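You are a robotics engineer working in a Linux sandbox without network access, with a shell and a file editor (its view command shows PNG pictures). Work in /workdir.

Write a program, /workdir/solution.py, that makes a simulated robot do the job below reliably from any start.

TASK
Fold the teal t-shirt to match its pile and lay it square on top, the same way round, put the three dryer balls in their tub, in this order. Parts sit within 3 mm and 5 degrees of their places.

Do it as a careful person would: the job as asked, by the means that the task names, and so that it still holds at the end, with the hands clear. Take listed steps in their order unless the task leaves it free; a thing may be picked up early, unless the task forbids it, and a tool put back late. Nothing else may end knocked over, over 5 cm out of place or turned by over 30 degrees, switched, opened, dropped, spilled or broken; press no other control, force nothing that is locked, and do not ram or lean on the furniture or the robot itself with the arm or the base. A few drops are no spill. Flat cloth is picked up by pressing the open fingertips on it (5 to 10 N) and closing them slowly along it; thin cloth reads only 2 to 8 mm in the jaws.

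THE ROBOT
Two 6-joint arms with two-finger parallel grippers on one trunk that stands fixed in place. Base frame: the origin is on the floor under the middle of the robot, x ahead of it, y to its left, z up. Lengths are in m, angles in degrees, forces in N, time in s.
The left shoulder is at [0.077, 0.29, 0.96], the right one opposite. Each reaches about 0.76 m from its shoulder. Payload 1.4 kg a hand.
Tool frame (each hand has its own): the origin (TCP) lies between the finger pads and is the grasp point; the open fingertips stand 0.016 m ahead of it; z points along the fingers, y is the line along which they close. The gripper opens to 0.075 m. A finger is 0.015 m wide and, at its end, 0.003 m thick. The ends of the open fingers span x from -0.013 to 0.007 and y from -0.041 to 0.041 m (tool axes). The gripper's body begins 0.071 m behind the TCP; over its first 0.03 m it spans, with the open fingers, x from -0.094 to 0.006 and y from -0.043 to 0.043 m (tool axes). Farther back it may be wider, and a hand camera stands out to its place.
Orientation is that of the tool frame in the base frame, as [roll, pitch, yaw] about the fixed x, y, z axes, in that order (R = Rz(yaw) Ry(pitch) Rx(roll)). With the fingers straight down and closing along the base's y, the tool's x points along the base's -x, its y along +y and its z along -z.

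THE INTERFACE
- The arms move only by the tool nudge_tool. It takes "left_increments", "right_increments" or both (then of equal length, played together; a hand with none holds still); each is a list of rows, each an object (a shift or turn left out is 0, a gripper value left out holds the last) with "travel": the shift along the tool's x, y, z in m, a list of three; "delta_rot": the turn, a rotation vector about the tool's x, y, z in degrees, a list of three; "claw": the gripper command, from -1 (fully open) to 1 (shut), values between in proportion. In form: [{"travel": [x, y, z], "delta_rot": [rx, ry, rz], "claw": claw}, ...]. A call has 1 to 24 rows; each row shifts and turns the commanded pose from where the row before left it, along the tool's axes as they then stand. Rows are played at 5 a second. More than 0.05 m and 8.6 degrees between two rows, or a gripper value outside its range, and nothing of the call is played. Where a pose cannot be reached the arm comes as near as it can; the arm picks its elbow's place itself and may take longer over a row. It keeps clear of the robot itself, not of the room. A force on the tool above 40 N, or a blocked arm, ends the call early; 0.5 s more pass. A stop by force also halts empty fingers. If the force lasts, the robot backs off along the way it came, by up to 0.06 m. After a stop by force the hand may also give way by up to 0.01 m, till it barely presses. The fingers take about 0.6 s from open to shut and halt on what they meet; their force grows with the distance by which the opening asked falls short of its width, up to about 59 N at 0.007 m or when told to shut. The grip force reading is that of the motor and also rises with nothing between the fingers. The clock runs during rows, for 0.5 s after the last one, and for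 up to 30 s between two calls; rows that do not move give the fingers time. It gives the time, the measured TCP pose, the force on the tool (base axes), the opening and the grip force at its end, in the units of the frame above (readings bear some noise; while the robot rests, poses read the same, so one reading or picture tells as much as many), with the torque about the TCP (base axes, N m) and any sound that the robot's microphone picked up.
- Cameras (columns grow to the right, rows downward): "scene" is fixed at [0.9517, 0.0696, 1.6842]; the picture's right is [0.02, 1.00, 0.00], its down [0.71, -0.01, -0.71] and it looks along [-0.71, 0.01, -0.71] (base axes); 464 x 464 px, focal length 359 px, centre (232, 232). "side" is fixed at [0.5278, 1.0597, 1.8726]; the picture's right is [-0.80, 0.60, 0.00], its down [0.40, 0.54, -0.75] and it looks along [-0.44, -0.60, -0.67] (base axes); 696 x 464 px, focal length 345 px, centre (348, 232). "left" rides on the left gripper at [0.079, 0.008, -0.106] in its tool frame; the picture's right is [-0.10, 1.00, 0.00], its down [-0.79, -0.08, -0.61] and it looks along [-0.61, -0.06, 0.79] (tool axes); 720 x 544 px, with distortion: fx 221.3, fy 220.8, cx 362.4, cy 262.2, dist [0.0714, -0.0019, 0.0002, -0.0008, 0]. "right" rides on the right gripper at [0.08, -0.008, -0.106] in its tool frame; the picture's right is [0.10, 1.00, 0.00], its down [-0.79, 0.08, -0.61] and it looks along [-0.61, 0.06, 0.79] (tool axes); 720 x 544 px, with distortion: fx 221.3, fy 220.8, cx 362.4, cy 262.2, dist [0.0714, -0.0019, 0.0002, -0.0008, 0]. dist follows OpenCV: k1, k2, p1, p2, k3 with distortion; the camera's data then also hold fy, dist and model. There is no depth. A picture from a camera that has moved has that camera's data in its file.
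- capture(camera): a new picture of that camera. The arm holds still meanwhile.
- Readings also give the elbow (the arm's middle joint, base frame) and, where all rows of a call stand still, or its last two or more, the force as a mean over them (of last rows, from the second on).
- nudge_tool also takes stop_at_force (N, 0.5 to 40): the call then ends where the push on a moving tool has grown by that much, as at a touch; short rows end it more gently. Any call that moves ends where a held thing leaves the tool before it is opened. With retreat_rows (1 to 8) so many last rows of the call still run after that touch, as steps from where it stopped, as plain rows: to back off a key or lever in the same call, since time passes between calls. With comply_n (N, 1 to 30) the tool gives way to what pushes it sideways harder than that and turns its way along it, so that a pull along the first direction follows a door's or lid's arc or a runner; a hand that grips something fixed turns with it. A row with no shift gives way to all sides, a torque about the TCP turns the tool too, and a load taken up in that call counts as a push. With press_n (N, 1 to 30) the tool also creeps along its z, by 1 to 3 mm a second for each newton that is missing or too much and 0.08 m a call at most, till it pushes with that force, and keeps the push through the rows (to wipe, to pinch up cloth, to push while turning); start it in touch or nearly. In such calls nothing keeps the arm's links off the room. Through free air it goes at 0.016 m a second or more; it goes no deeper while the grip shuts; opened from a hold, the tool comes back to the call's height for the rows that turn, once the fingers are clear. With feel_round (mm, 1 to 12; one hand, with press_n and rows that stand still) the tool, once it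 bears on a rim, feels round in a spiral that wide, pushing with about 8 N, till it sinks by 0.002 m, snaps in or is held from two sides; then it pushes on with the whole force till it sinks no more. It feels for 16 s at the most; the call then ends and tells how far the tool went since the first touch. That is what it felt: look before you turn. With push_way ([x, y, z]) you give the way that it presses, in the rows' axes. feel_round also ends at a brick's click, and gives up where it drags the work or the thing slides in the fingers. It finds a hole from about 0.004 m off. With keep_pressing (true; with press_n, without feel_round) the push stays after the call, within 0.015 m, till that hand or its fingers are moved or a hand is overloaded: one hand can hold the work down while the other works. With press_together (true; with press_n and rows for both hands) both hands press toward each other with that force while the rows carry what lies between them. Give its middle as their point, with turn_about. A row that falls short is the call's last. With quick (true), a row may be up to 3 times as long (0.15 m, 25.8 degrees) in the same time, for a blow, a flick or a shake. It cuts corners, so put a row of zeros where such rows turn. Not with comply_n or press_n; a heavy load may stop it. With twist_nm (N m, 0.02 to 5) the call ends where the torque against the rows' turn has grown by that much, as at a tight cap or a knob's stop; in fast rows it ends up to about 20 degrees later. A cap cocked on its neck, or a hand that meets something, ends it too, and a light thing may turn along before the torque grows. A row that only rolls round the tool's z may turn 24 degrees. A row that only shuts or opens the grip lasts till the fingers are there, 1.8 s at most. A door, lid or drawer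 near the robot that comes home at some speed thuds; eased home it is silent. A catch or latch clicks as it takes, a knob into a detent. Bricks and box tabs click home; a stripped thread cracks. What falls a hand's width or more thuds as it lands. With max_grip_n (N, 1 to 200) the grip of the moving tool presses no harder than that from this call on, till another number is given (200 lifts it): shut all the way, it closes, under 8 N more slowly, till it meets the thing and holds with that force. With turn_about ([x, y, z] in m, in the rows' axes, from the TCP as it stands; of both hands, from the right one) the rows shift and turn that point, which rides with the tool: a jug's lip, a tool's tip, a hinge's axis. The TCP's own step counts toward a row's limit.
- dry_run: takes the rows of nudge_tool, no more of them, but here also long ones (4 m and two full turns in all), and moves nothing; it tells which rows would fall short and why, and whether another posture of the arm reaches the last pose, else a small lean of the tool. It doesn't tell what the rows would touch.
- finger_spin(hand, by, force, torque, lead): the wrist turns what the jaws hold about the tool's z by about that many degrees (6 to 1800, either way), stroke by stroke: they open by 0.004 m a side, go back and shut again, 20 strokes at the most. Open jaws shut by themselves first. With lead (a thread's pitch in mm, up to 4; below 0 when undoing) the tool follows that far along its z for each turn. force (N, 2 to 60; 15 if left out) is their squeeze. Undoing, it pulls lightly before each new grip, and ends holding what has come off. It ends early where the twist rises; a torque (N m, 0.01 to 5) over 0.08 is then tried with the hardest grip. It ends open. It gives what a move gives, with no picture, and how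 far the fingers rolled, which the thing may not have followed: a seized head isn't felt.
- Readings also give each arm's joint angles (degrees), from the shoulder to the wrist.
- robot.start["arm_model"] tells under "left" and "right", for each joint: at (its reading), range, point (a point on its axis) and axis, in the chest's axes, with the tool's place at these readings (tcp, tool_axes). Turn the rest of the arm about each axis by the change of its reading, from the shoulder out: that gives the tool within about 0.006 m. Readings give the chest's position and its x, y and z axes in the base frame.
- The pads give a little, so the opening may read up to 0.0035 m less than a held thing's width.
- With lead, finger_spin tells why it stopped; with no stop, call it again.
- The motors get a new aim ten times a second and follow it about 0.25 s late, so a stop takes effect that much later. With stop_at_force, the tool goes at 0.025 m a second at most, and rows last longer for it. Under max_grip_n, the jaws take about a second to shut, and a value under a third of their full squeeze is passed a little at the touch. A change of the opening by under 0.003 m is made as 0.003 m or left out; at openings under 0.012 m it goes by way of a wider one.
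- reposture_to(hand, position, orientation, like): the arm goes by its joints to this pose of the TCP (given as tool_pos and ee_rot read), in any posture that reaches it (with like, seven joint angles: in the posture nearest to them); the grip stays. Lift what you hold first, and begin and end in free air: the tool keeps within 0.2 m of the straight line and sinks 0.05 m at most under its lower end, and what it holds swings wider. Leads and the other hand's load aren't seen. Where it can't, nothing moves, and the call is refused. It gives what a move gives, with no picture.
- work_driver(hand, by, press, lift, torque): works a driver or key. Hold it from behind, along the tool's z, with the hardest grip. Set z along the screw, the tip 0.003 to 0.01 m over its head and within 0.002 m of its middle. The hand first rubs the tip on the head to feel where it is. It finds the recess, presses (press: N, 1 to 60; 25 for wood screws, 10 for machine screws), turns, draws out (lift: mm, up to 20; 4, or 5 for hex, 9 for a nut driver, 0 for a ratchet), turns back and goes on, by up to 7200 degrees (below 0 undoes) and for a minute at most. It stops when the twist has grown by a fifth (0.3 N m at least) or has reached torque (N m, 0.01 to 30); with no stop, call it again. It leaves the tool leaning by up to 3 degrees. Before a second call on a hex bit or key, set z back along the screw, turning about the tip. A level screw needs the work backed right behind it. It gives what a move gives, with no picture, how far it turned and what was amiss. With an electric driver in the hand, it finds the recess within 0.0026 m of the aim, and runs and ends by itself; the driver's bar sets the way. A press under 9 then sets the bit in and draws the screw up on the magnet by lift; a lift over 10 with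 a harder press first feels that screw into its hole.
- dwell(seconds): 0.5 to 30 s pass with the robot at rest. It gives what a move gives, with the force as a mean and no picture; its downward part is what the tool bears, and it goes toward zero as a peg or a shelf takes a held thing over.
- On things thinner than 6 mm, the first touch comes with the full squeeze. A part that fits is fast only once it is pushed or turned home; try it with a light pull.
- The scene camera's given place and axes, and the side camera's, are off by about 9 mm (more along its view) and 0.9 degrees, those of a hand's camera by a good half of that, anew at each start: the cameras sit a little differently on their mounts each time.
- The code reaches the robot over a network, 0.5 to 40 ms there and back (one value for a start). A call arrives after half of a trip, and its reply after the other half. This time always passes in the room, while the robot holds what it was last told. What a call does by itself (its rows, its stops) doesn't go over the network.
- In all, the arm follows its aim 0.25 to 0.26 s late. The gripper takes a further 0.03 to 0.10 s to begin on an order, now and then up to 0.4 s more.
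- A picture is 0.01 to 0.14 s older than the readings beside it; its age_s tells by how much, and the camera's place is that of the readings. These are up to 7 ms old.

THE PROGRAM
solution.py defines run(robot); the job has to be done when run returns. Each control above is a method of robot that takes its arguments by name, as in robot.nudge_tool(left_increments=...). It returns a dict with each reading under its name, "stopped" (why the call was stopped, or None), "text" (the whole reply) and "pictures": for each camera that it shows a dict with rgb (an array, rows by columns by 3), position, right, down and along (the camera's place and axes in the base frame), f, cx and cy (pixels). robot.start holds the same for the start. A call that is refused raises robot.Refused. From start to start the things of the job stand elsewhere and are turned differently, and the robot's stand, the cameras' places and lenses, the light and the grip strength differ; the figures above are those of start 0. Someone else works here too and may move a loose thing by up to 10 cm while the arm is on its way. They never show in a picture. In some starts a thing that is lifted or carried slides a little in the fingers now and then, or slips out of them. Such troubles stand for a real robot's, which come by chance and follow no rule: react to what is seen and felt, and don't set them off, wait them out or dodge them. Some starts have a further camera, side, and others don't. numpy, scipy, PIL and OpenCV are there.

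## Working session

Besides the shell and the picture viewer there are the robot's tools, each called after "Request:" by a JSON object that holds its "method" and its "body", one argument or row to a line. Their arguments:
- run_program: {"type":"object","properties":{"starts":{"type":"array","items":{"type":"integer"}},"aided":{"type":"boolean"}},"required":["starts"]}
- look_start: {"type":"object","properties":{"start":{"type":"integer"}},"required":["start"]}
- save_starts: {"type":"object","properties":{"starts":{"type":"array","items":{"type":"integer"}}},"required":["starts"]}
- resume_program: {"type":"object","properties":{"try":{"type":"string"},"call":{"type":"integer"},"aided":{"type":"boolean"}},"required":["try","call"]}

Start 0 reads:
t: 0.0
left_tool_pos: [0.3063, 0.1368, 0.9861]
left_ee_rot: [179.9, 0.3, -179.9]
left_force: [0.3, -0.8, 0.4]
left_moment: [-0.04, -0.01, 0.02]
left_gripper_width: 0.075
left_finger_force: 0.1
left_joint angles: [29.4, 13.2, 0.0, 88.4, 78.2, 90.2, 29.6]
left_elbow: [0.13, 0.2598, 1.217]
right_tool_pos: [0.2537, -0.4768, 0.985]
right_ee_rot: [-178.9, 0.1, -179.9]
right_force: [1.0, -0.1, -0.5]
right_moment: [-0.01, 0.02, 0.0]
right_gripper_width: 0.075
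right_finger_force: 0.0
right_joint angles: [-36.2, 4.6, 0.0, 98.7, 76.0, 90.8, -36.2]
right_elbow: [0.0931, -0.3241, 1.2231]
chest position: [0.0, 0.0001, 0.9598]
chest axes: [[1.0, 0.0, 0.0], [0.0, 1.0, 0.0], [0.0, 0.0, 1.0]]
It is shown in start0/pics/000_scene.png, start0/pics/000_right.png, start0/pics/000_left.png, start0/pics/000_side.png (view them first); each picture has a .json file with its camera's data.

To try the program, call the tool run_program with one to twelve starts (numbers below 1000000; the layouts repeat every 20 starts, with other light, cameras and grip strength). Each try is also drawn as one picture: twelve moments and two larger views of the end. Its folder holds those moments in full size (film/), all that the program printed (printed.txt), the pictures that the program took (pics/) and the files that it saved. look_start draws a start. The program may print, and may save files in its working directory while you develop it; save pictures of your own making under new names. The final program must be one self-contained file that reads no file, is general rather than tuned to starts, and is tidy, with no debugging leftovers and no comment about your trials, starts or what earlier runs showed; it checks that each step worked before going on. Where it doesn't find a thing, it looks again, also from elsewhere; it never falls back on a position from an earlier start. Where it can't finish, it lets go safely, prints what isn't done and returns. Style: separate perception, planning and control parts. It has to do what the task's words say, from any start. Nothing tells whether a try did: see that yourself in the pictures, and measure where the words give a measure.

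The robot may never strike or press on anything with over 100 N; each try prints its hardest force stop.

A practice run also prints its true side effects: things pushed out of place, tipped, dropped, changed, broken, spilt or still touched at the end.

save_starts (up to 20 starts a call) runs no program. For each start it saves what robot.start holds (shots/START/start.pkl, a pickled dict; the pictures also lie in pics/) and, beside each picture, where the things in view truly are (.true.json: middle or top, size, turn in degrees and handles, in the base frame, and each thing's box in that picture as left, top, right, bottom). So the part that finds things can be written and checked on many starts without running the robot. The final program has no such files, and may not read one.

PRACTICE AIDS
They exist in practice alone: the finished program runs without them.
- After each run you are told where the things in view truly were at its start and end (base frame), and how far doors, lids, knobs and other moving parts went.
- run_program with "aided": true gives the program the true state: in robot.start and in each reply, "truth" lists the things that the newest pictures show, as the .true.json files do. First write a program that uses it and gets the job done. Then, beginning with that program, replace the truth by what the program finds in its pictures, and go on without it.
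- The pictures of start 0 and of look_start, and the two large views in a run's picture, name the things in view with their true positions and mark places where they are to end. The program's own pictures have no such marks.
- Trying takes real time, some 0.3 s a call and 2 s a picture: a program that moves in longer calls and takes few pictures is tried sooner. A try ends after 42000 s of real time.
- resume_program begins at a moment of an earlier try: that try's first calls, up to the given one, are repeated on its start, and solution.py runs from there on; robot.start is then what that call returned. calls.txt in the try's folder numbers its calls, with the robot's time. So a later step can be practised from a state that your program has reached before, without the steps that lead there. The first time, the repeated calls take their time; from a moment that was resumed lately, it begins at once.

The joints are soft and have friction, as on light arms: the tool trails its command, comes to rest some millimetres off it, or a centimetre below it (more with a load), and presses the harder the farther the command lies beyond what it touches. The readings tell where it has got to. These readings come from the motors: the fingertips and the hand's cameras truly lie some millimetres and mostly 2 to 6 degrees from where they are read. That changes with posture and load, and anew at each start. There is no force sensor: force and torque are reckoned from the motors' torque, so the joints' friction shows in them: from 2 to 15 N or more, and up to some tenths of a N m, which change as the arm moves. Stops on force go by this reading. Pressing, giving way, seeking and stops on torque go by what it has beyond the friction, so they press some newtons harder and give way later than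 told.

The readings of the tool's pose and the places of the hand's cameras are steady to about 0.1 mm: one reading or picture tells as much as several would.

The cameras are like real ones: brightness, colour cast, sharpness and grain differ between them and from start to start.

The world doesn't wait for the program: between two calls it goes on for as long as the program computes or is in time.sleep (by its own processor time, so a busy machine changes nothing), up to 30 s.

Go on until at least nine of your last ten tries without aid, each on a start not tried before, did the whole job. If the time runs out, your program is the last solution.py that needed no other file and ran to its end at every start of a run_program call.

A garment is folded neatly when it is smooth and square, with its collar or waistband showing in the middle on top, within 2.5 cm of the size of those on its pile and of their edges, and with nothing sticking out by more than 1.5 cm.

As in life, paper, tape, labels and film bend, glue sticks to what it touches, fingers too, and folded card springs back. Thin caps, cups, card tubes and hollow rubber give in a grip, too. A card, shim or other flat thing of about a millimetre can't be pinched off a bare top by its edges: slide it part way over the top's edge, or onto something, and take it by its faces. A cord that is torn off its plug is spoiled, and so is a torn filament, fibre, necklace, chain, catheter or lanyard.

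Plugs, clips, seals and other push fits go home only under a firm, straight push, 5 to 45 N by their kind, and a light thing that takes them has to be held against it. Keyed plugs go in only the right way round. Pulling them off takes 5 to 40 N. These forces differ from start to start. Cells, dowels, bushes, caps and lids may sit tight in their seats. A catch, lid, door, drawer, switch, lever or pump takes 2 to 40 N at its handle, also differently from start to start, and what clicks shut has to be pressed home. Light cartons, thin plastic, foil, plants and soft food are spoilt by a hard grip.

```bash
cd /workdir; ls -laR . | head -50; cat start0/pics/*.json; nproc; free -g; python3 -V; pip list 2>/dev/null
```

```text
.:
total 16
drwxr-xr-x  4 agent agent 4096 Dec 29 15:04 .
drwxr-xr-x 22 root  root  4096 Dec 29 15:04 ..
drwxr-xr-x  2 agent agent 4096 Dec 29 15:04 pics
drwxr-xr-x  3 agent agent 4096 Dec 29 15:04 start0

./pics:
total 8
drwxr-xr-x 2 agent agent 4096 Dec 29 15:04 .
drwxr-xr-x 4 agent agent 4096 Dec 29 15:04 ..

./start0:
total 12
drwxr-xr-x 3 agent agent 4096 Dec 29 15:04 .
drwxr-xr-x 4 agent agent 4096 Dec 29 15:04 ..
drwxr-xr-x 2 agent agent 4096 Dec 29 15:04 pics

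./start0/pics:
total 1904
drwxr-xr-x 2 agent agent   4096 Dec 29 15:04 .
drwxr-xr-x 3 agent agent   4096 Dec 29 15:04 ..
-rw-r--r-- 1 agent agent    276 Jan  1  1970 000_left.json
-rw-r--r-- 1 agent agent 491392 Jan  1  1970 000_left.png
-rw-r--r-- 1 agent agent    279 Jan  1  1970 000_right.json
-rw-r--r-- 1 agent agent 497365 Jan  1  1970 000_right.png
-rw-r--r-- 1 agent agent    196 Jan  1  1970 000_scene.json
-rw-r--r-- 1 agent agent 375430 Jan  1  1970 000_scene.png
-rw-r--r-- 1 agent agent    196 Jan  1  1970 000_side.json
-rw-r--r-- 1 agent agent 555478 Jan  1  1970 000_side.png
{"position": [0.2265, 0.1444, 1.0923], "right": [0.0933, 0.9956, 0.001], "down": [0.7841, -0.0741, 0.6162], "along": [0.6136, -0.0567, -0.7876], "f": 221.3, "cx": 362.4, "cy": 262.2, "fy": 220.8, "dist": [0.0714, -0.0019, 0.0002, -0.0008, 0], "model": "radial", "age_s": 0.04}{"position": [0.1741, -0.4819, 1.0913], "right": [-0.1006, 0.9948, -0.0208], "down": [0.7848, 0.0921, 0.6129], "along": [0.6116, 0.0453, -0.7899], "f": 221.3, "cx": 362.4, "cy": 262.2, "fy": 220.8, "dist": [0.0714, -0.0019, 0.0002, -0.0008, 0], "model": "radial", "age_s": 0.041}{"position": [0.9517, 0.0696, 1.6842], "right": [0.0205, 0.9998, 0.0], "down": [0.7078, -0.0145, -0.7062], "along": [-0.7061, 0.0145, -0.708], "f": 359.2, "cx": 232.0, "cy": 232.0, "age_s": 0.074}{"position": [0.5278, 1.0597, 1.8726], "right": [-0.8031, 0.5958, 0.0], "down": [0.3973, 0.5355, -0.7453], "along": [-0.4441, -0.5985, -0.6668], "f": 345.0, "cx": 348.0, "cy": 232.0, "age_s": 0.1}2
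               total        used        free      shared  buff/cache   available
Mem:               3           0           3           0           0           3
Swap:              0           0           0
Python 3.13.15
```

View /workdir/start0/pics/000_scene.png

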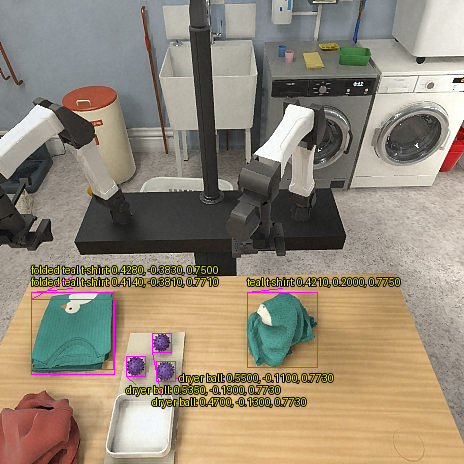

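View /workdir/start0/pics/000_side.png

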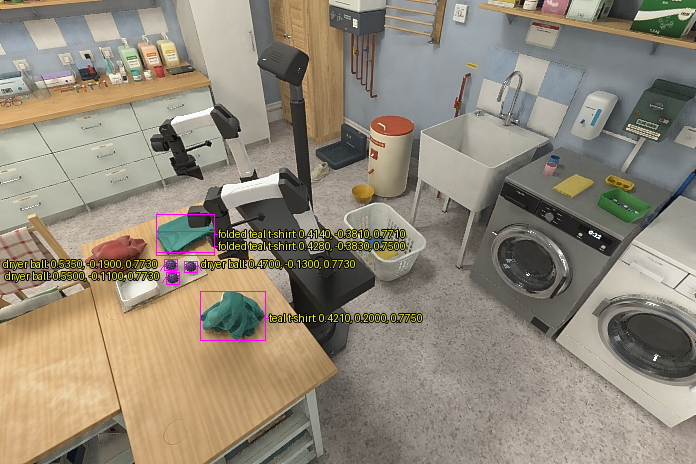

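View /workdir/start0/pics/000_left.png

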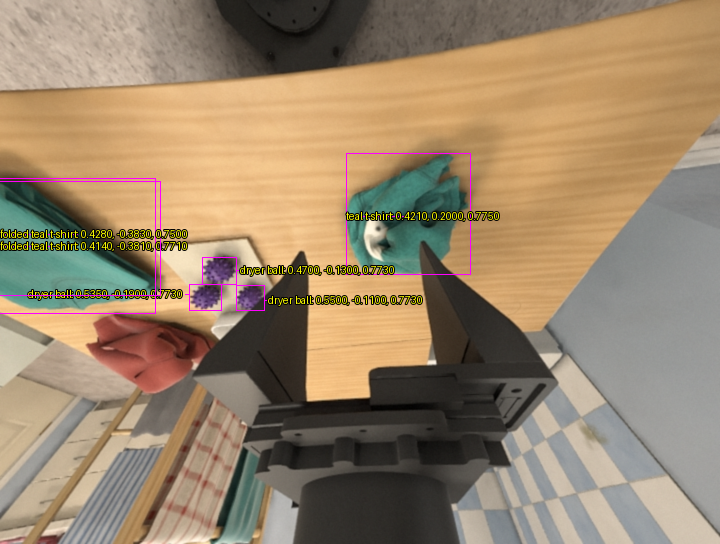

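View /workdir/start0/pics/000_right.png

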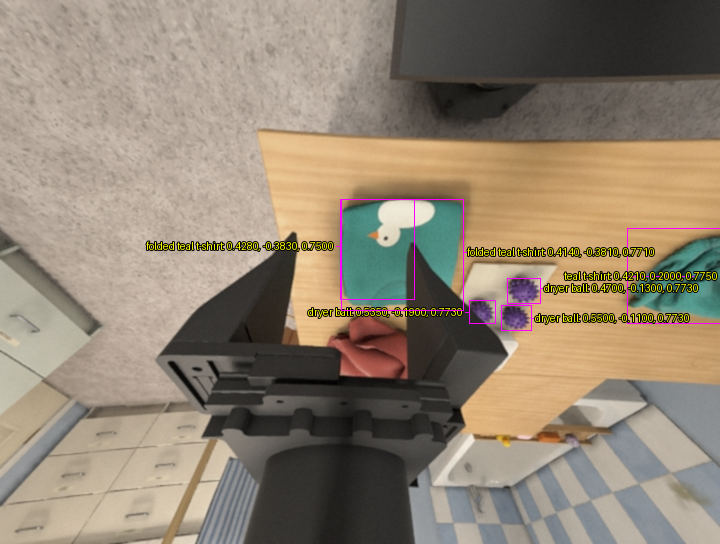

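Request:
{"method": "save_starts", "body": {
  "starts": [0,1,2,3,4,5,6,7,8,9,10,11,12,13,14,15,16,17,18,19]
}}

```text
shots/0: start.pkl, pics/000_scene.true.json, pics/000_right.true.json, pics/000_left.true.json, pics/000_side.true.json
shots/1: start.pkl, pics/000_scene.true.json, pics/000_right.true.json, pics/000_left.true.json, pics/000_side.true.json
shots/2: start.pkl, pics/000_scene.true.json, pics/000_right.true.json, pics/000_left.true.json, pics/000_side.true.json
shots/3: start.pkl, pics/000_scene.true.json, pics/000_right.true.json, pics/000_left.true.json, pics/000_side.true.json
shots/4: start.pkl, pics/000_scene.true.json, pics/000_right.true.json, pics/000_left.true.json, pics/000_side.true.json
shots/5: start.pkl, pics/000_scene.true.json, pics/000_right.true.json, pics/000_left.true.json, pics/000_side.true.json
shots/6: start.pkl, pics/000_scene.true.json, pics/000_right.true.json, pics/000_left.true.json, pics/000_side.true.json
shots/7: start.pkl, pics/000_scene.true.json, pics/000_right.true.json, pics/000_left.true.json, pics/000_side.true.json
shots/8: start.pkl, pics/000_scene.true.json, pics/000_right.true.json, pics/000_left.true.json, pics/000_side.true.json
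shots/9: start.pkl, pics/000_scene.true.json, pics/000_right.true.json, pics/000_left.true.json, pics/000_side.true.json
shots/10: start.pkl, pics/000_scene.true.json, pics/000_right.true.json, pics/000_left.true.json, pics/000_side.true.json
shots/11: start.pkl, pics/000_scene.true.json, pics/000_right.true.json, pics/000_left.true.json, pics/000_side.true.json
shots/12: start.pkl, pics/000_scene.true.json, pics/000_right.true.json, pics/000_left.true.json, pics/000_side.true.json
shots/13: start.pkl, pics/000_scene.true.json, pics/000_right.true.json, pics/000_left.true.json, pics/000_side.true.json
shots/14: start.pkl, pics/000_scene.true.json, pics/000_right.true.json, pics/000_left.true.json, pics/000_side.true.json
shots/15: start.pkl, pics/000_scene.true.json, pics/000_right.true.json, pics/000_left.true.json, pics/000_side.true.json
shots/16: start.pkl, pics/000_scene.true.json, pics/000_right.true.json, pics/000_left.true.json, pics/000_side.true.json
shots/17: start.pkl, pics/000_scene.true.json, pics/000_right.true.json, pics/000_left.true.json, pics/000_side.true.json
shots/18: start.pkl, pics/000_scene.true.json, pics/000_right.true.json, pics/000_left.true.json, pics/000_side.true.json
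shots/19: start.pkl, pics/000_scene.true.json, pics/000_right.true.json, pics/000_left.true.json, pics/000_side.true.json
```

Request:
{"method": "look_start", "body": {
  "start": 1
}}

```text
t: 0.0
left_tool_pos: [0.2611, 0.0837, 1.0238]
left_ee_rot: [-179.8, 0.5, 179.8]
left_force: [-0.2, 0.9, -0.3]
left_moment: [-0.02, -0.01, -0.01]
left_gripper_width: 0.075
left_finger_force: 0.0
left_joint angles: [41.5, 12.4, 0.0, 80.6, 86.4, 90.2, 41.4]
left_elbow: [0.118, 0.2489, 1.2181]
right_tool_pos: [0.2534, -0.4719, 1.0193]
right_ee_rot: [-178.5, 0.0, 179.8]
right_force: [0.0, -0.2, 0.8]
right_moment: [0.05, 0.0, -0.02]
right_gripper_width: 0.075
right_finger_force: 0.0
right_joint angles: [-35.2, 4.4, 0.0, 91.2, 83.6, 91.3, -35.0]
right_elbow: [0.093, -0.323, 1.2231]
chest position: [-0.0, 0.0, 0.9598]
chest axes: [[1.0, 0.0, 0.0], [0.0, 1.0, 0.0], [0.0, 0.0, 1.0]]
pictures: runs/002_start1/pics/000_scene.png, runs/002_start1/pics/000_right.png, runs/002_start1/pics/000_left.png, runs/002_start1/pics/000_side.png
```

```bash
cd /workdir; mkdir -p tools view; cat > tools/mont.py <<'E'
import sys, cv2, numpy as np
def mont(ims, cols, out, scale=1.0, labels=None):
    ims=[cv2.imread(i) if isinstance(i,str) else i for i in ims]
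    ims=[cv2.resize(i,None,fx=scale,fy=scale,interpolation=cv2.INTER_AREA if scale<1 else cv2.INTER_CUBIC) for i in ims]
    h=max(i.shape[0] for i in ims); w=max(i.shape[1] for i in ims)
    rows=(len(ims)+cols-1)//cols
    M=np.zeros((rows*h,cols*w,3),np.uint8)
    for k,i in enumerate(ims):
        if i.ndim==2: i=cv2.cvtColor(i,cv2.COLOR_GRAY2BGR)
        r,c=divmod(k,cols); M[r*h:r*h+i.shape[0],c*w:c*w+i.shape[1]]=i
        if labels: cv2.putText(M,str(labels[k]),(c*w+4,r*h+16),0,0.55,(0,0,0),3); cv2.putText(M,str(labels[k]),(c*w+4,r*h+16),0,0.55,(0,255,255),1)
    cv2.imwrite(out,M)
if __name__=='__main__':
    import os
    mont(sys.argv[4:],int(sys.argv[2]),sys.argv[1],float(sys.argv[3]),[os.path.basename(a)[:-4] for a in sys.argv[4:]])
E
python3 -c "
import sys; sys.path.insert(0,'tools')
from mont import *
import pickle,json
ims=[pickle.load(open(f'shots/{i}/start.pkl','rb'))['pictures']['scene']['rgb'][:,:,::-1] for i in range(20)]
mont([i[200:] for i in ims],4,'view/all.png',1.0,list(range(20)))
for i in range(20):
    d=pickle.load(open(f'shots/{i}/start.pkl','rb'))
    s=d['pictures']['scene']
    print(i,list(d['pictures']),s['position'],s['along'],s['f'],s['rgb'].shape,d['chest position'],d['left_tool_pos'],d['right_tool_pos'])
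    for t in json.load(open(f'shots/{i}/pics/000_scene.true.json'))['things']:
        print('    ',t['name'],t['centre'],t.get('size'),t.get('yaw'),t.get('foot_top_z'),t.get('top_z'),t.get('lies_open'))
"
```

```text
0 ['scene', 'right', 'left', 'side'] [0.9517 0.0696 1.6842] [-0.7061  0.0145 -0.708 ] 359.2 (464, 464, 3) [0.0, 0.0001, 0.9598] [0.3063, 0.1368, 0.9861] [0.2537, -0.4768, 0.985]
     teal t-shirt [0.421, 0.2, 0.775] None None None 0.867 0.17
     dryer ball [0.55, -0.11, 0.773] [0.049, 0.049, 0.048] -90.0 [0.749, 0.797] None None
     dryer ball [0.535, -0.19, 0.773] [0.049, 0.049, 0.048] -50.0 [0.749, 0.797] None None
     dryer ball [0.47, -0.13, 0.773] [0.049, 0.049, 0.048] -10.0 [0.749, 0.797] None None
     folded teal t-shirt [0.414, -0.381, 0.771] [0.215, 0.244, 0.021] -84.0 [0.761, 0.781] None None
     folded teal t-shirt [0.428, -0.383, 0.75] [0.215, 0.244, 0.021] -86.0 [0.738, 0.762] None None
1 ['scene', 'right', 'left', 'side'] [ 0.5836 -1.018   2.0404] [-0.3886  0.6231 -0.6788] 387.3 (464, 464, 3) [-0.0, 0.0, 0.9598] [0.2611, 0.0837, 1.0238] [0.2534, -0.4719, 1.0193]
     teal t-shirt [0.42, 0.22, 0.777] None None None 0.86 0.16
     dryer ball [0.55, -0.11, 0.773] [0.049, 0.049, 0.048] -90.0 [0.749, 0.797] None None
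     dryer ball [0.535, -0.19, 0.773] [0.049, 0.049, 0.048] -50.0 [0.749, 0.797] None None
     dryer ball [0.47, -0.13, 0.773] [0.049, 0.049, 0.048] -10.0 [0.749, 0.797] None None
     folded teal t-shirt [0.391, -0.368, 0.771] [0.215, 0.244, 0.021] -91.0 [0.761, 0.781] None None
     folded teal t-shirt [0.4, -0.377, 0.75] [0.215, 0.244, 0.021] -93.0 [0.738, 0.762] None None
2 ['scene', 'right', 'left', 'side'] [ 0.4691 -0.2923  2.1027] [-0.3265  0.2901 -0.8996] 298.5 (464, 464, 3) [-0.0, 0.0, 0.9599] [0.2551, 0.0955, 1.0083] [0.2551, -0.4741, 0.9855]
     teal t-shirt [0.42, 0.22, 0.777] None None None 0.86 0.16
     dryer ball [0.55, -0.11, 0.773] [0.049, 0.049, 0.048] -90.0 [0.749, 0.797] None None
     dryer ball [0.535, -0.19, 0.773] [0.049, 0.049, 0.048] -50.0 [0.749, 0.797] None None
     dryer ball [0.47, -0.13, 0.773] [0.049, 0.049, 0.048] -10.0 [0.749, 0.797] None None
     folded teal t-shirt [0.411, -0.381, 0.771] [0.215, 0.244, 0.021] -97.0 [0.761, 0.781] None None
     folded teal t-shirt [0.42, -0.397, 0.75] [0.215, 0.244, 0.021] -100.0 [0.738, 0.762] None None
3 ['scene', 'right', 'left', 'side'] [ 0.548  -0.2267  2.0662] [-0.3817  0.2651 -0.8855] 292.5 (464, 464, 3) [0.0, 0.0001, 0.96] [0.3031, 0.1403, 0.9876] [0.2572, -0.4742, 0.9859]
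     teal t-shirt [0.42, 0.22, 0.777] None None None 0.86 0.16
     dryer ball [0.55, -0.11, 0.773] [0.049, 0.049, 0.048] -90.0 [0.749, 0.797] None None
     dryer ball [0.535, -0.19, 0.773] [0.049, 0.049, 0.048] -50.0 [0.749, 0.797] None None
     dryer ball [0.47, -0.13, 0.773] [0.049, 0.049, 0.048] -10.0 [0.749, 0.797] None None
     folded teal t-shirt [0.388, -0.371, 0.771] [0.215, 0.244, 0.021] -86.0 [0.761, 0.781] None None
     folded teal t-shirt [0.4, -0.376, 0.75] [0.215, 0.244, 0.021] -89.0 [0.738, 0.762] None None
4 ['scene', 'right', 'left', 'side'] [ 0.5553 -0.8117  1.6762] [-0.3854  0.6673 -0.6373] 291.5 (464, 464, 3) [0.0, -0.0, 0.96] [0.3106, 0.1357, 1.0112] [0.2535, -0.4777, 0.9852]
     teal t-shirt [0.421, 0.2, 0.775] None None None 0.867 0.17
     dryer ball [0.55, -0.11, 0.773] [0.049, 0.049, 0.048] -90.0 [0.749, 0.797] None None
     dryer ball [0.535, -0.19, 0.773] [0.049, 0.049, 0.048] -50.0 [0.749, 0.797] None None
     dryer ball [0.47, -0.13, 0.773] [0.049, 0.049, 0.048] -10.0 [0.749, 0.797] None None
     folded teal t-shirt [0.368, -0.387, 0.771] [0.215, 0.244, 0.021] -88.0 [0.761, 0.781] None None
     folded teal t-shirt [0.378, -0.394, 0.75] [0.215, 0.244, 0.021] -91.0 [0.738, 0.762] None None
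5 ['scene', 'right', 'left', 'side'] [0.0924 1.1261 2.1163] [-0.2131 -0.5843 -0.783 ] 246.4 (464, 464, 3) [0.0001, -0.0001, 0.9601] [0.2508, 0.1071, 1.0183] [0.2554, -0.4725, 0.986]
     teal t-shirt [0.42, 0.22, 0.777] None None None 0.86 0.16
     dryer ball [0.55, -0.11, 0.773] [0.049, 0.049, 0.048] -90.0 [0.749, 0.797] None None
     dryer ball [0.535, -0.19, 0.773] [0.049, 0.049, 0.048] -50.0 [0.749, 0.797] None None
     dryer ball [0.47, -0.13, 0.773] [0.049, 0.049, 0.048] -10.0 [0.749, 0.797] None None
     folded teal t-shirt [0.409, -0.387, 0.771] [0.215, 0.244, 0.021] -82.0 [0.761, 0.781] None None
     folded teal t-shirt [0.423, -0.388, 0.75] [0.215, 0.244, 0.021] -84.0 [0.738, 0.762] None None
6 ['scene', 'right', 'left', 'side'] [ 0.7299 -0.4317  1.7903] [-0.5113  0.3947 -0.7634] 351.4 (464, 464, 3) [-0.0, 0.0001, 0.96] [0.3065, 0.1361, 0.986] [0.2512, -0.4756, 0.9856]
     teal t-shirt [0.421, 0.2, 0.775] None None None 0.867 0.17
     dryer ball [0.55, -0.11, 0.773] [0.049, 0.049, 0.048] -90.0 [0.749, 0.797] None None
     dryer ball [0.535, -0.19, 0.773] [0.049, 0.049, 0.048] -50.0 [0.749, 0.797] None None
     dryer ball [0.47, -0.13, 0.773] [0.049, 0.049, 0.048] -10.0 [0.749, 0.797] None None
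     folded teal t-shirt [0.411, -0.371, 0.771] [0.215, 0.244, 0.021] -91.0 [0.761, 0.781] None None
     folded teal t-shirt [0.42, -0.381, 0.75] [0.215, 0.244, 0.021] -94.0 [0.738, 0.762] None None
7 ['scene', 'right', 'left', 'side'] [ 0.5807 -0.7492  2.2552] [-0.3929  0.4595 -0.7966] 454.5 (464, 464, 3) [0.0002, -0.0, 0.96] [0.3093, 0.124, 0.9862] [0.2504, -0.4741, 0.9847]
     teal t-shirt [0.421, 0.2, 0.775] None None None 0.867 0.17
     dryer ball [0.55, -0.11, 0.773] [0.049, 0.049, 0.048] -90.0 [0.749, 0.797] None None
     dryer ball [0.535, -0.19, 0.773] [0.049, 0.049, 0.048] -50.0 [0.749, 0.797] None None
     dryer ball [0.47, -0.13, 0.773] [0.049, 0.049, 0.048] -10.0 [0.749, 0.797] None None
     folded teal t-shirt [0.385, -0.386, 0.771] [0.215, 0.244, 0.021] -85.0 [0.761, 0.781] None None
     folded teal t-shirt [0.399, -0.389, 0.75] [0.215, 0.244, 0.021] -88.0 [0.738, 0.762] None None
8 ['scene', 'right', 'left', 'side'] [0.9976 0.6208 2.2305] [-0.6234 -0.2633 -0.7362] 387.7 (464, 464, 3) [0.0001, 0.0001, 0.96] [0.3126, 0.1222, 0.986] [0.3369, -0.2068, 0.986]
     teal t-shirt [0.421, 0.2, 0.775] None None None 0.867 0.17
     dryer ball [0.55, -0.11, 0.773] [0.049, 0.049, 0.048] -90.0 [0.749, 0.797] None None
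     dryer ball [0.535, -0.19, 0.773] [0.049, 0.049, 0.048] -50.0 [0.749, 0.797] None None
     dryer ball [0.47, -0.13, 0.773] [0.049, 0.049, 0.048] -10.0 [0.749, 0.797] None None
     folded teal t-shirt [0.372, -0.38, 0.771] [0.215, 0.244, 0.021] -90.0 [0.761, 0.781] None None
     folded teal t-shirt [0.382, -0.388, 0.75] [0.215, 0.244, 0.021] -92.0 [0.738, 0.762] None None
     dryer ball board [0.59, -0.15, 0.744] [0.16, 0.33, 0.009] -90.0 [0.74, 0.749] None None
     ball tub [0.675, -0.15, 0.769] [0.14, 0.13, 0.04] -90.0 [0.749, 0.789] None None
9 ['scene', 'right', 'left', 'side'] [ 0.7123 -0.0332  1.9713] [-0.5161  0.1107 -0.8493] 286.3 (464, 464, 3) [0.0001, -0.0001, 0.96] [0.3054, 0.1268, 0.9862] [0.2519, -0.4763, 0.9845]
     teal t-shirt [0.421, 0.2, 0.775] None None None 0.867 0.17
     dryer ball [0.55, -0.11, 0.773] [0.049, 0.049, 0.048] -90.0 [0.749, 0.797] None None
     dryer ball [0.535, -0.19, 0.773] [0.049, 0.049, 0.048] -50.0 [0.749, 0.797] None None
     dryer ball [0.47, -0.13, 0.773] [0.049, 0.049, 0.048] -10.0 [0.749, 0.797] None None
     folded teal t-shirt [0.379, -0.385, 0.771] [0.215, 0.244, 0.021] -86.0 [0.761, 0.781] None None
     folded teal t-shirt [0.392, -0.389, 0.75] [0.215, 0.244, 0.021] -88.0 [0.738, 0.762] None None
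10 ['scene', 'right', 'left', 'side'] [ 0.6094 -0.6773  1.7397] [-0.4262  0.5678 -0.7043] 327.5 (464, 464, 3) [0.0, 0.0001, 0.9598] [0.2541, 0.0975, 1.0305] [0.2572, -0.4727, 0.9861]
     teal t-shirt [0.42, 0.22, 0.777] None None None 0.86 0.16
     dryer ball [0.55, -0.11, 0.773] [0.049, 0.049, 0.048] -90.0 [0.749, 0.797] None None
     dryer ball [0.535, -0.19, 0.773] [0.049, 0.049, 0.048] -50.0 [0.749, 0.797] None None
     dryer ball [0.47, -0.13, 0.773] [0.049, 0.049, 0.048] -10.0 [0.749, 0.797] None None
     folded teal t-shirt [0.413, -0.38, 0.771] [0.215, 0.244, 0.021] -95.0 [0.761, 0.781] None None
     folded teal t-shirt [0.422, -0.393, 0.75] [0.215, 0.244, 0.021] -97.0 [0.738, 0.762] None None
11 ['scene', 'right', 'left', 'side'] [ 0.2561 -0.9573  1.7785] [-0.2031  0.7272 -0.6557] 237.1 (464, 464, 3) [0.0001, 0.0002, 0.96] [0.3105, 0.1203, 0.9866] [0.2523, -0.4762, 0.9869]
     teal t-shirt [0.421, 0.2, 0.775] None None None 0.867 0.17
     dryer ball [0.55, -0.11, 0.773] [0.049, 0.049, 0.048] -90.0 [0.749, 0.797] None None
     dryer ball [0.535, -0.19, 0.773] [0.049, 0.049, 0.048] -50.0 [0.749, 0.797] None None
     dryer ball [0.47, -0.13, 0.773] [0.049, 0.049, 0.048] -10.0 [0.749, 0.797] None None
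     folded teal t-shirt [0.427, -0.379, 0.771] [0.215, 0.244, 0.021] -91.0 [0.761, 0.781] None None
     folded teal t-shirt [0.436, -0.388, 0.75] [0.215, 0.244, 0.021] -94.0 [0.738, 0.762] None None
12 ['scene', 'right', 'left', 'side'] [ 0.6353 -0.616   2.2926] [-0.4172  0.385  -0.8233] 427.6 (464, 464, 3) [0.0, -0.0001, 0.9599] [0.3103, 0.1281, 0.9862] [0.2545, -0.4744, 0.9862]
     teal t-shirt [0.421, 0.2, 0.775] None None None 0.867 0.17
     dryer ball [0.55, -0.11, 0.773] [0.049, 0.049, 0.048] -90.0 [0.749, 0.797] None None
     dryer ball [0.535, -0.19, 0.773] [0.049, 0.049, 0.048] -50.0 [0.749, 0.797] None None
     dryer ball [0.47, -0.13, 0.773] [0.049, 0.049, 0.048] -10.0 [0.749, 0.797] None None
     folded teal t-shirt [0.38, -0.377, 0.771] [0.215, 0.244, 0.021] -91.0 [0.761, 0.781] None None
     folded teal t-shirt [0.389, -0.386, 0.75] [0.215, 0.244, 0.021] -93.0 [0.738, 0.762] None None
13 ['scene', 'right', 'left', 'side'] [ 0.9698 -0.0826  1.6136] [-0.7204  0.1321 -0.6809] 367.2 (464, 464, 3) [-0.0, -0.0001, 0.9601] [0.3073, 0.1353, 1.0096] [0.2558, -0.4756, 1.0218]
     teal t-shirt [0.439, 0.22, 0.775] None None None 0.868 0.17
     dryer ball [0.55, -0.11, 0.773] [0.049, 0.049, 0.048] -90.0 [0.749, 0.797] None None
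     dryer ball [0.535, -0.19, 0.773] [0.049, 0.049, 0.048] -50.0 [0.749, 0.797] None None
     dryer ball [0.47, -0.13, 0.773] [0.049, 0.049, 0.048] -10.0 [0.749, 0.797] None None
     folded teal t-shirt [0.385, -0.383, 0.771] [0.215, 0.244, 0.021] -84.0 [0.761, 0.781] None None
     folded teal t-shirt [0.399, -0.385, 0.75] [0.215, 0.244, 0.021] -87.0 [0.738, 0.762] None None
14 ['scene', 'right', 'left', 'side'] [ 0.2937 -0.7044  1.9986] [-0.2421  0.5556 -0.7954] 261.5 (464, 464, 3) [0.0002, 0.0001, 0.9599] [0.3048, 0.1347, 0.9878] [0.2527, -0.4764, 1.027]
     teal t-shirt [0.44, 0.2, 0.777] None None None 0.86 0.17
     dryer ball [0.55, -0.11, 0.773] [0.049, 0.049, 0.048] -90.0 [0.749, 0.797] None None
     dryer ball [0.535, -0.19, 0.773] [0.049, 0.049, 0.048] -50.0 [0.749, 0.797] None None
     dryer ball [0.47, -0.13, 0.773] [0.049, 0.049, 0.048] -10.0 [0.749, 0.797] None None
     folded teal t-shirt [0.404, -0.371, 0.771] [0.215, 0.244, 0.021] -88.0 [0.761, 0.781] None None
     folded teal t-shirt [0.414, -0.377, 0.75] [0.215, 0.244, 0.021] -90.0 [0.738, 0.762] None None
15 ['scene', 'right', 'left', 'side'] [ 0.3819 -0.9851  1.6292] [-0.2697  0.7677 -0.5812] 248.0 (464, 464, 3) [-0.0002, 0.0001, 0.9599] [0.309, 0.1291, 0.9876] [0.2518, -0.4761, 0.9859]
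     teal t-shirt [0.44, 0.2, 0.777] None None None 0.86 0.17
     dryer ball [0.55, -0.11, 0.773] [0.049, 0.049, 0.048] -90.0 [0.749, 0.797] None None
     dryer ball [0.535, -0.19, 0.773] [0.049, 0.049, 0.048] -50.0 [0.749, 0.797] None None
     dryer ball [0.47, -0.13, 0.773] [0.049, 0.049, 0.048] -10.0 [0.749, 0.797] None None
     folded teal t-shirt [0.385, -0.37, 0.771] [0.215, 0.244, 0.021] -92.0 [0.761, 0.781] None None
     folded teal t-shirt [0.394, -0.38, 0.75] [0.215, 0.244, 0.021] -95.0 [0.738, 0.762] None None
16 ['scene', 'right', 'left', 'side'] [ 0.11   -1.3678  1.06  ] [-0.1588  0.9813 -0.1088] 244.9 (464, 464, 3) [-0.0, -0.0001, 0.96] [0.2572, 0.0884, 1.0117] [0.256, -0.4739, 1.0272]
     teal t-shirt [0.42, 0.22, 0.777] None None None 0.86 0.16
     dryer ball [0.55, -0.11, 0.773] [0.049, 0.049, 0.048] -90.0 [0.749, 0.797] None None
     dryer ball [0.535, -0.19, 0.773] [0.049, 0.049, 0.048] -50.0 [0.749, 0.797] None None
     dryer ball [0.47, -0.13, 0.773] [0.049, 0.049, 0.048] -10.0 [0.749, 0.797] None None
     folded teal t-shirt [0.424, -0.384, 0.771] [0.215, 0.244, 0.021] -91.0 [0.761, 0.781] None None
     folded teal t-shirt [0.434, -0.393, 0.75] [0.215, 0.244, 0.021] -94.0 [0.738, 0.762] None None
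17 ['scene', 'right', 'left', 'side'] [ 0.4365 -0.7075  1.8886] [-0.3175  0.5687 -0.7588] 283.0 (464, 464, 3) [-0.0002, -0.0002, 0.96] [0.2595, 0.0828, 0.9878] [0.2515, -0.4744, 1.0276]
     teal t-shirt [0.44, 0.2, 0.777] None None None 0.86 0.17
     dryer ball [0.55, -0.11, 0.773] [0.049, 0.049, 0.048] -90.0 [0.749, 0.797] None None
     dryer ball [0.535, -0.19, 0.773] [0.049, 0.049, 0.048] -50.0 [0.749, 0.797] None None
     dryer ball [0.47, -0.13, 0.773] [0.049, 0.049, 0.048] -10.0 [0.749, 0.797] None None
     folded teal t-shirt [0.407, -0.388, 0.771] [0.215, 0.244, 0.021] -83.0 [0.761, 0.781] None None
     folded teal t-shirt [0.421, -0.389, 0.75] [0.215, 0.244, 0.021] -86.0 [0.738, 0.762] None None
18 ['scene', 'right', 'left', 'side'] [ 0.5622 -0.4777  1.9434] [-0.4059  0.3965 -0.8234] 342.5 (464, 464, 3) [0.0, -0.0001, 0.9599] [0.2617, 0.0756, 0.9878] [0.2569, -0.4729, 0.9855]
     teal t-shirt [0.42, 0.22, 0.777] None None None 0.86 0.16
     dryer ball [0.55, -0.11, 0.773] [0.049, 0.049, 0.048] -90.0 [0.749, 0.797] None None
     dryer ball [0.535, -0.19, 0.773] [0.049, 0.049, 0.048] -50.0 [0.749, 0.797] None None
     dryer ball [0.47, -0.13, 0.773] [0.049, 0.049, 0.048] -10.0 [0.749, 0.797] None None
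     folded teal t-shirt [0.399, -0.365, 0.771] [0.215, 0.244, 0.021] -89.0 [0.761, 0.781] None None
     folded teal t-shirt [0.408, -0.372, 0.75] [0.215, 0.244, 0.021] -91.0 [0.738, 0.762] None None
19 ['scene', 'right', 'left', 'side'] [ 0.3247 -0.8854  1.8095] [-0.2433  0.6866 -0.6851] 247.7 (464, 464, 3) [0.0002, -0.0001, 0.96] [0.3124, 0.1236, 0.9875] [0.2553, -0.4735, 0.9866]
     teal t-shirt [0.42, 0.22, 0.777] None None None 0.86 0.16
     dryer ball [0.55, -0.11, 0.773] [0.049, 0.049, 0.048] -90.0 [0.749, 0.797] None None
     dryer ball [0.535, -0.19, 0.773] [0.049, 0.049, 0.048] -50.0 [0.749, 0.797] None None
     dryer ball [0.47, -0.13, 0.773] [0.049, 0.049, 0.048] -10.0 [0.749, 0.797] None None
     folded teal t-shirt [0.399, -0.365, 0.771] [0.215, 0.244, 0.021] -89.0 [0.761, 0.781] None None
     folded teal t-shirt [0.408, -0.372, 0.75] [0.215, 0.244, 0.021] -91.0 [0.738, 0.762] None None
```

View /workdir/view/all.png

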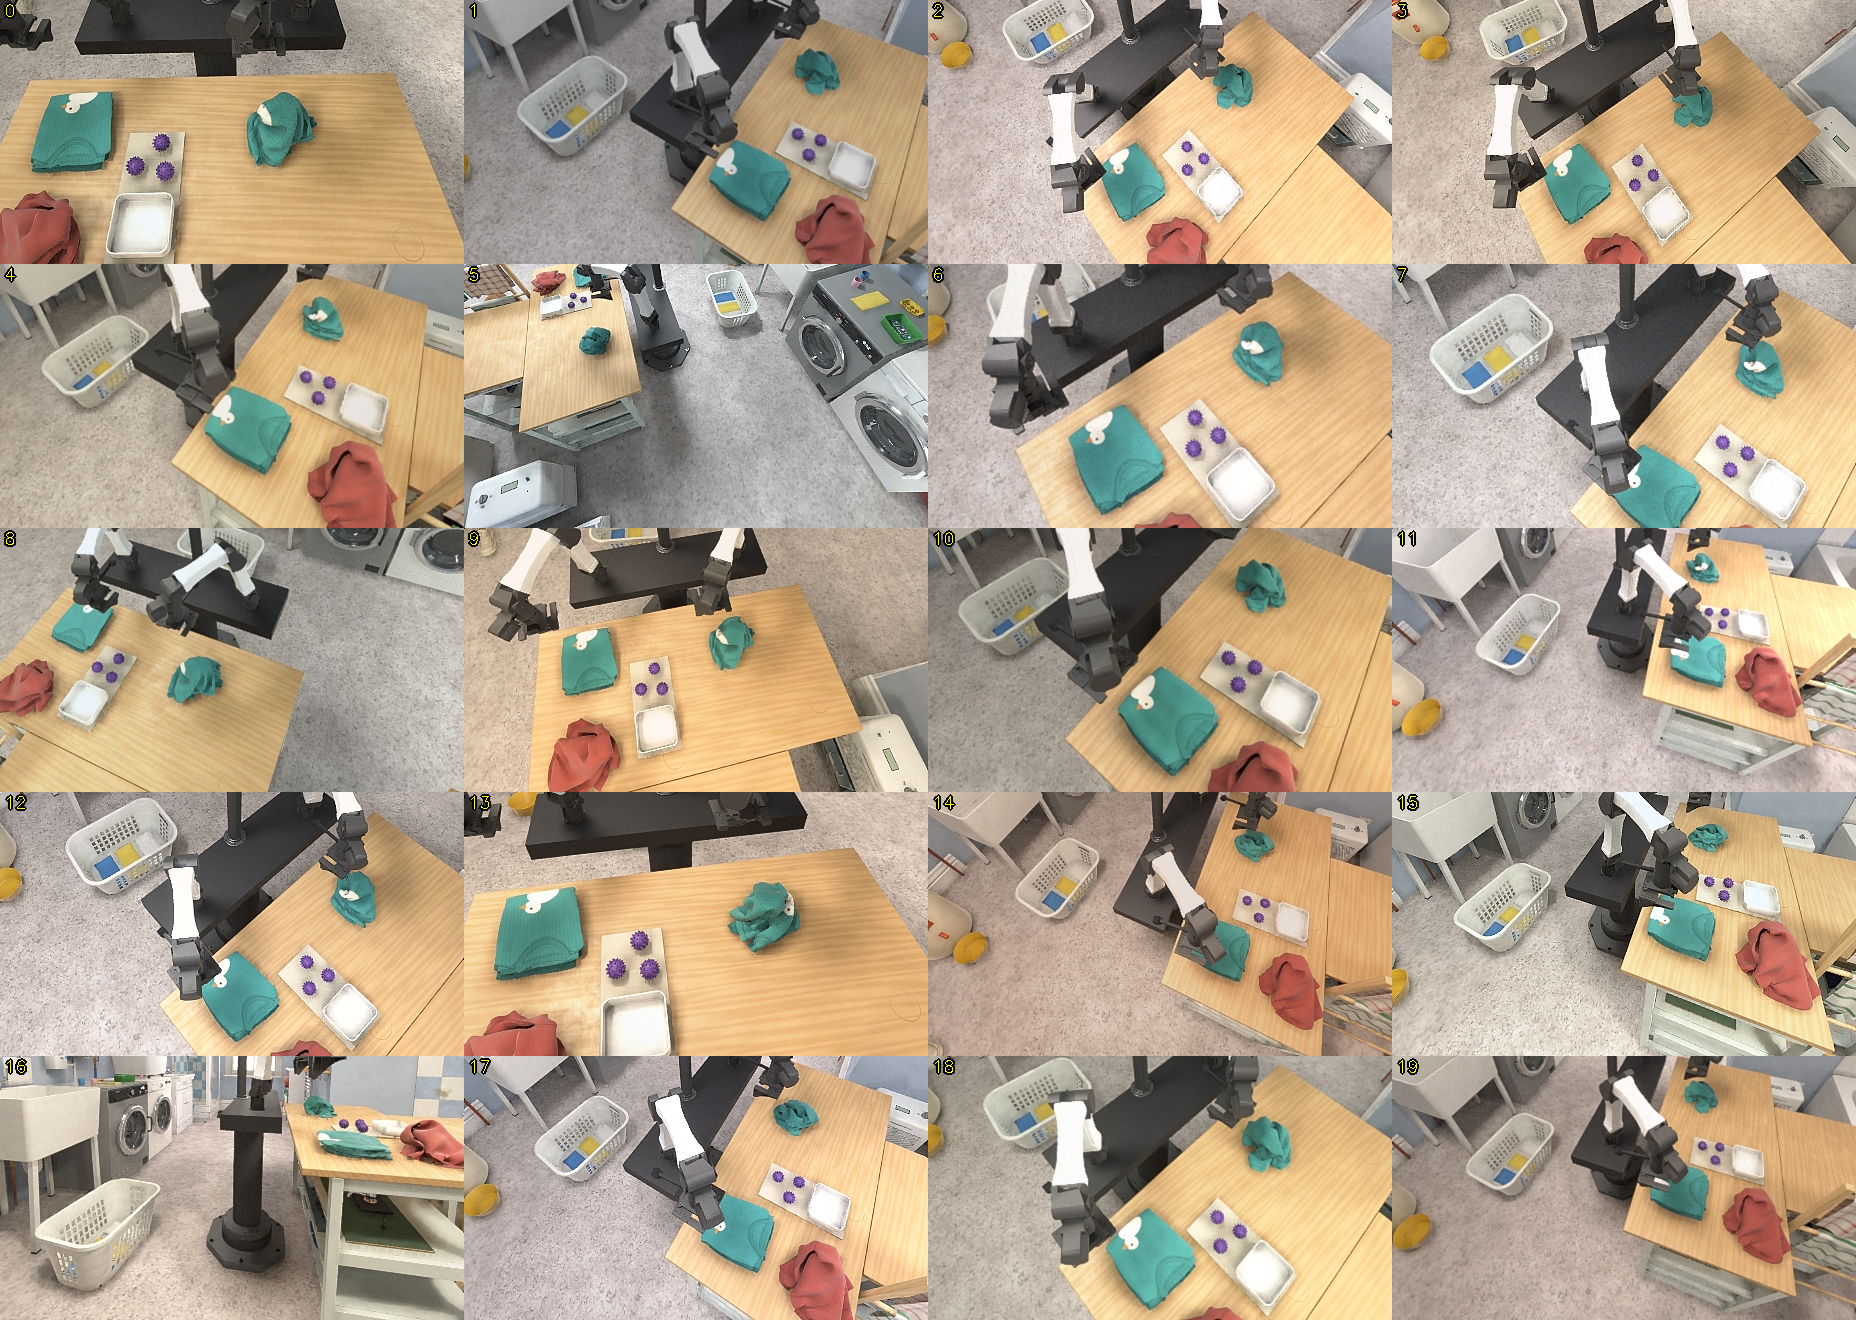

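```bash
cd /workdir; python3 -c "
import sys; sys.path.insert(0,'tools')
from mont import *
import pickle,json
def crop(i,name,cam='scene'):
    im=pickle.load(open(f'shots/{i}/start.pkl','rb'))['pictures'][cam]['rgb'][:,:,::-1]
    t=[t for t in json.load(open(f'shots/{i}/pics/000_{cam}.true.json'))['things'] if t['name']==name][0]
    b=t['box']; c=((b[0]+b[2])//2,(b[1]+b[3])//2)
    return cv2.resize(cv2.getRectSubPix(np.ascontiguousarray(im),(120,120),c),None,fx=3.5,fy=3.5,interpolation=cv2.INTER_CUBIC)
mont([crop(i,'folded teal t-shirt') for i in (0,13,10,6)]+[crop(i,'teal t-shirt') for i in (0,13,10,17)],4,'view/a.png')
for i in (0,1,13,14):
    print([t for t in json.load(open(f'shots/{i}/pics/000_scene.true.json'))['things'] if t['name']=='teal t-shirt'])
"; cat runs/002_start1/pics/*scene.json
```

```text
[{'name': 'teal t-shirt', 'centre': [0.421, 0.2, 0.775], 'corners': [[0.449, 0.3, 0.746], [0.324, 0.266, 0.75], [0.383, 0.115, 0.75], [0.53, 0.132, 0.744]], 'top_z': 0.867, 'own_corners': [[0.502, 0.195, 0.742], [0.426, 0.177, 0.741], [0.404, 0.298, 0.741], [0.482, 0.127, 0.743]], 'lies_open': 0.17, 'neck': [0.33, 0.253, 0.741], 'box': [247, 292, 317, 367]}]
[{'name': 'teal t-shirt', 'centre': [0.42, 0.22, 0.777], 'corners': [[0.4, 0.318, 0.754], [0.322, 0.219, 0.805], [0.441, 0.099, 0.748], [0.527, 0.221, 0.743]], 'top_z': 0.86, 'own_corners': [[0.408, 0.287, 0.742], [0.438, 0.243, 0.742], [0.427, 0.111, 0.741], [0.357, 0.233, 0.745]], 'lies_open': 0.16, 'neck': [0.414, 0.19, 0.803], 'box': [331, 248, 376, 295]}]
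[{'name': 'teal t-shirt', 'centre': [0.439, 0.22, 0.775], 'corners': [[0.477, 0.305, 0.75], [0.33, 0.288, 0.744], [0.411, 0.12, 0.746], [0.536, 0.154, 0.75]], 'top_z': 0.868, 'own_corners': [[0.358, 0.225, 0.742], [0.434, 0.243, 0.741], [0.456, 0.122, 0.741], [0.378, 0.293, 0.743]], 'lies_open': 0.17, 'neck': [0.53, 0.167, 0.741], 'box': [263, 290, 336, 361]}]
[{'name': 'teal t-shirt', 'centre': [0.44, 0.2, 0.777], 'corners': [[0.419, 0.321, 0.748], [0.333, 0.199, 0.743], [0.46, 0.102, 0.754], [0.538, 0.201, 0.805]], 'top_z': 0.86, 'own_corners': [[0.452, 0.133, 0.742], [0.422, 0.177, 0.742], [0.433, 0.309, 0.741], [0.503, 0.187, 0.745]], 'lies_open': 0.17, 'neck': [0.446, 0.23, 0.803], 'box': [306, 238, 347, 270]}]
{"position": [0.5836, -1.018, 2.0404], "right": [0.8486, 0.5291, 0.0], "down": [0.3591, -0.576, -0.7344], "along": [-0.3886, 0.6231, -0.6788], "f": 387.3, "cx": 232.0, "cy": 232.0, "age_s": 0.083}
```

View /workdir/view/a.png

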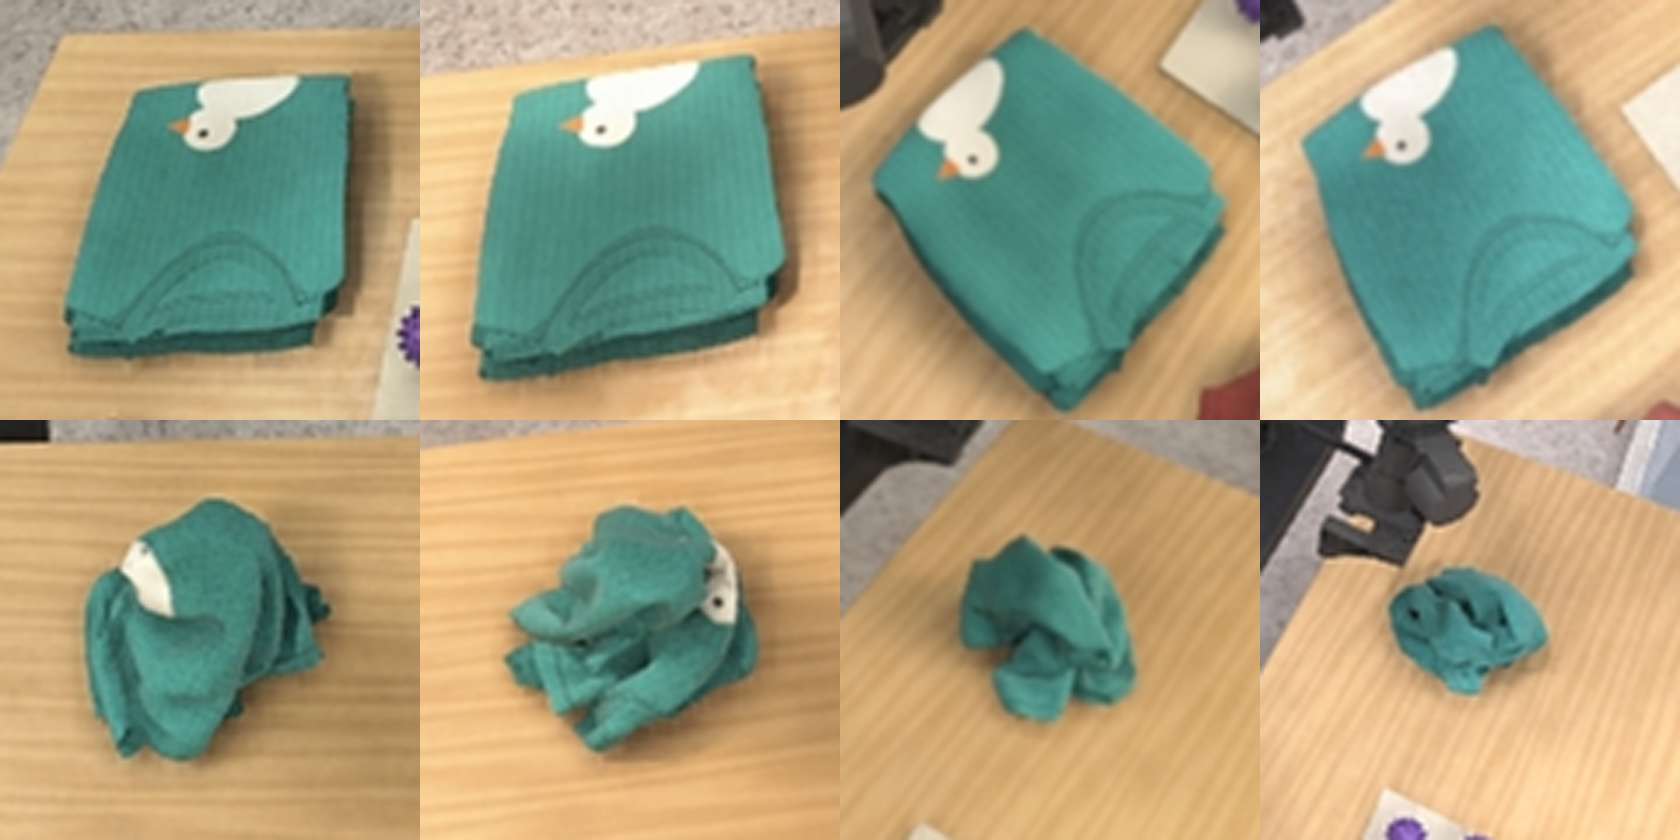

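```bash
cd /workdir; cat > solution.py <<'E'
import numpy as np, time, os, sys
from scipy.spatial.transform import Rotation as Rot
def pose(r,h): return np.array(r[h+'_tool_pos']), Rot.from_euler('xyz',r[h+'_ee_rot'],degrees=True)
def rows(p0,R0,p1,R1,claw=None,step=0.04,dstep=7):
    rv=(R0.inv()*R1).as_rotvec()
    n=int(max(1,np.ceil(np.linalg.norm(p1-p0)/step),np.ceil(np.degrees(np.linalg.norm(rv))/dstep)))
    out=[];R=R0
    for i in range(n):
        d={'travel':R.inv().apply((p1-p0)/n).tolist(),'delta_rot':np.degrees(rv/n).tolist()}
        if claw is not None: d['claw']=claw
        out.append(d); R=R*Rot.from_rotvec(rv/n)
    return out
def run(robot):
    print(os.getcwd(), os.listdir('.'), os.path.exists('/workdir/tools'), sys.version, os.cpu_count())
    print([a for a in dir(robot) if not a.startswith('_')])
    r=robot.start
    p,R=pose(r,'left')
    down=Rot.from_euler('xyz',[180,0,180],degrees=True)
    def go(p1,R1,**k):
        nonlocal p,R,r
        p1=np.array(p1); t=time.time()
        kw={a:k.pop(a) for a in list(k) if a in('stop_at_force','quick')}
        r=robot.nudge_tool(left_increments=rows(p,R,p1,R1,**k),**kw)
        p,R=p1,R1
        print('real %.1f'%(time.time()-t),'t',r['t'],p1,r['left_tool_pos'],r['left_ee_rot'],r['left_force'],r['left_gripper_width'],r['stopped'],list(r['pictures']))
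    go([0.42,0.2,0.95],down)
    print(r['text']); print(r.keys())
    go([0.42,0.2,0.95],down)
    go([0.42,0.2,0.95],down)
    go([0.42,0.2,0.80],down)
    go([0.42,0.2,0.80],down,claw=1)
    go([0.42,0.2,0.96],down)
    t=time.time(); c=robot.capture(camera='scene'); print(time.time()-t,c['text'],c.keys())
    up=Rot.from_euler('y',-90,degrees=True)*down
    go([0.45,0.2,1.2],up)
    go([0.45,0.2,1.4],up)
    for cam in('scene','side','left','right'):
        t=time.time(); c=robot.capture(camera=cam); print(time.time()-t,c.get('t'),c.get('truth'))
    t=time.time(); c=robot.dwell(seconds=5); print('dwell',time.time()-t,c['t'])
    robot.capture(camera='side')
    print(robot.dry_run(left_increments=[{'travel':[0,0,0.5]}])['text'])
E
```

```text
(no output)
```

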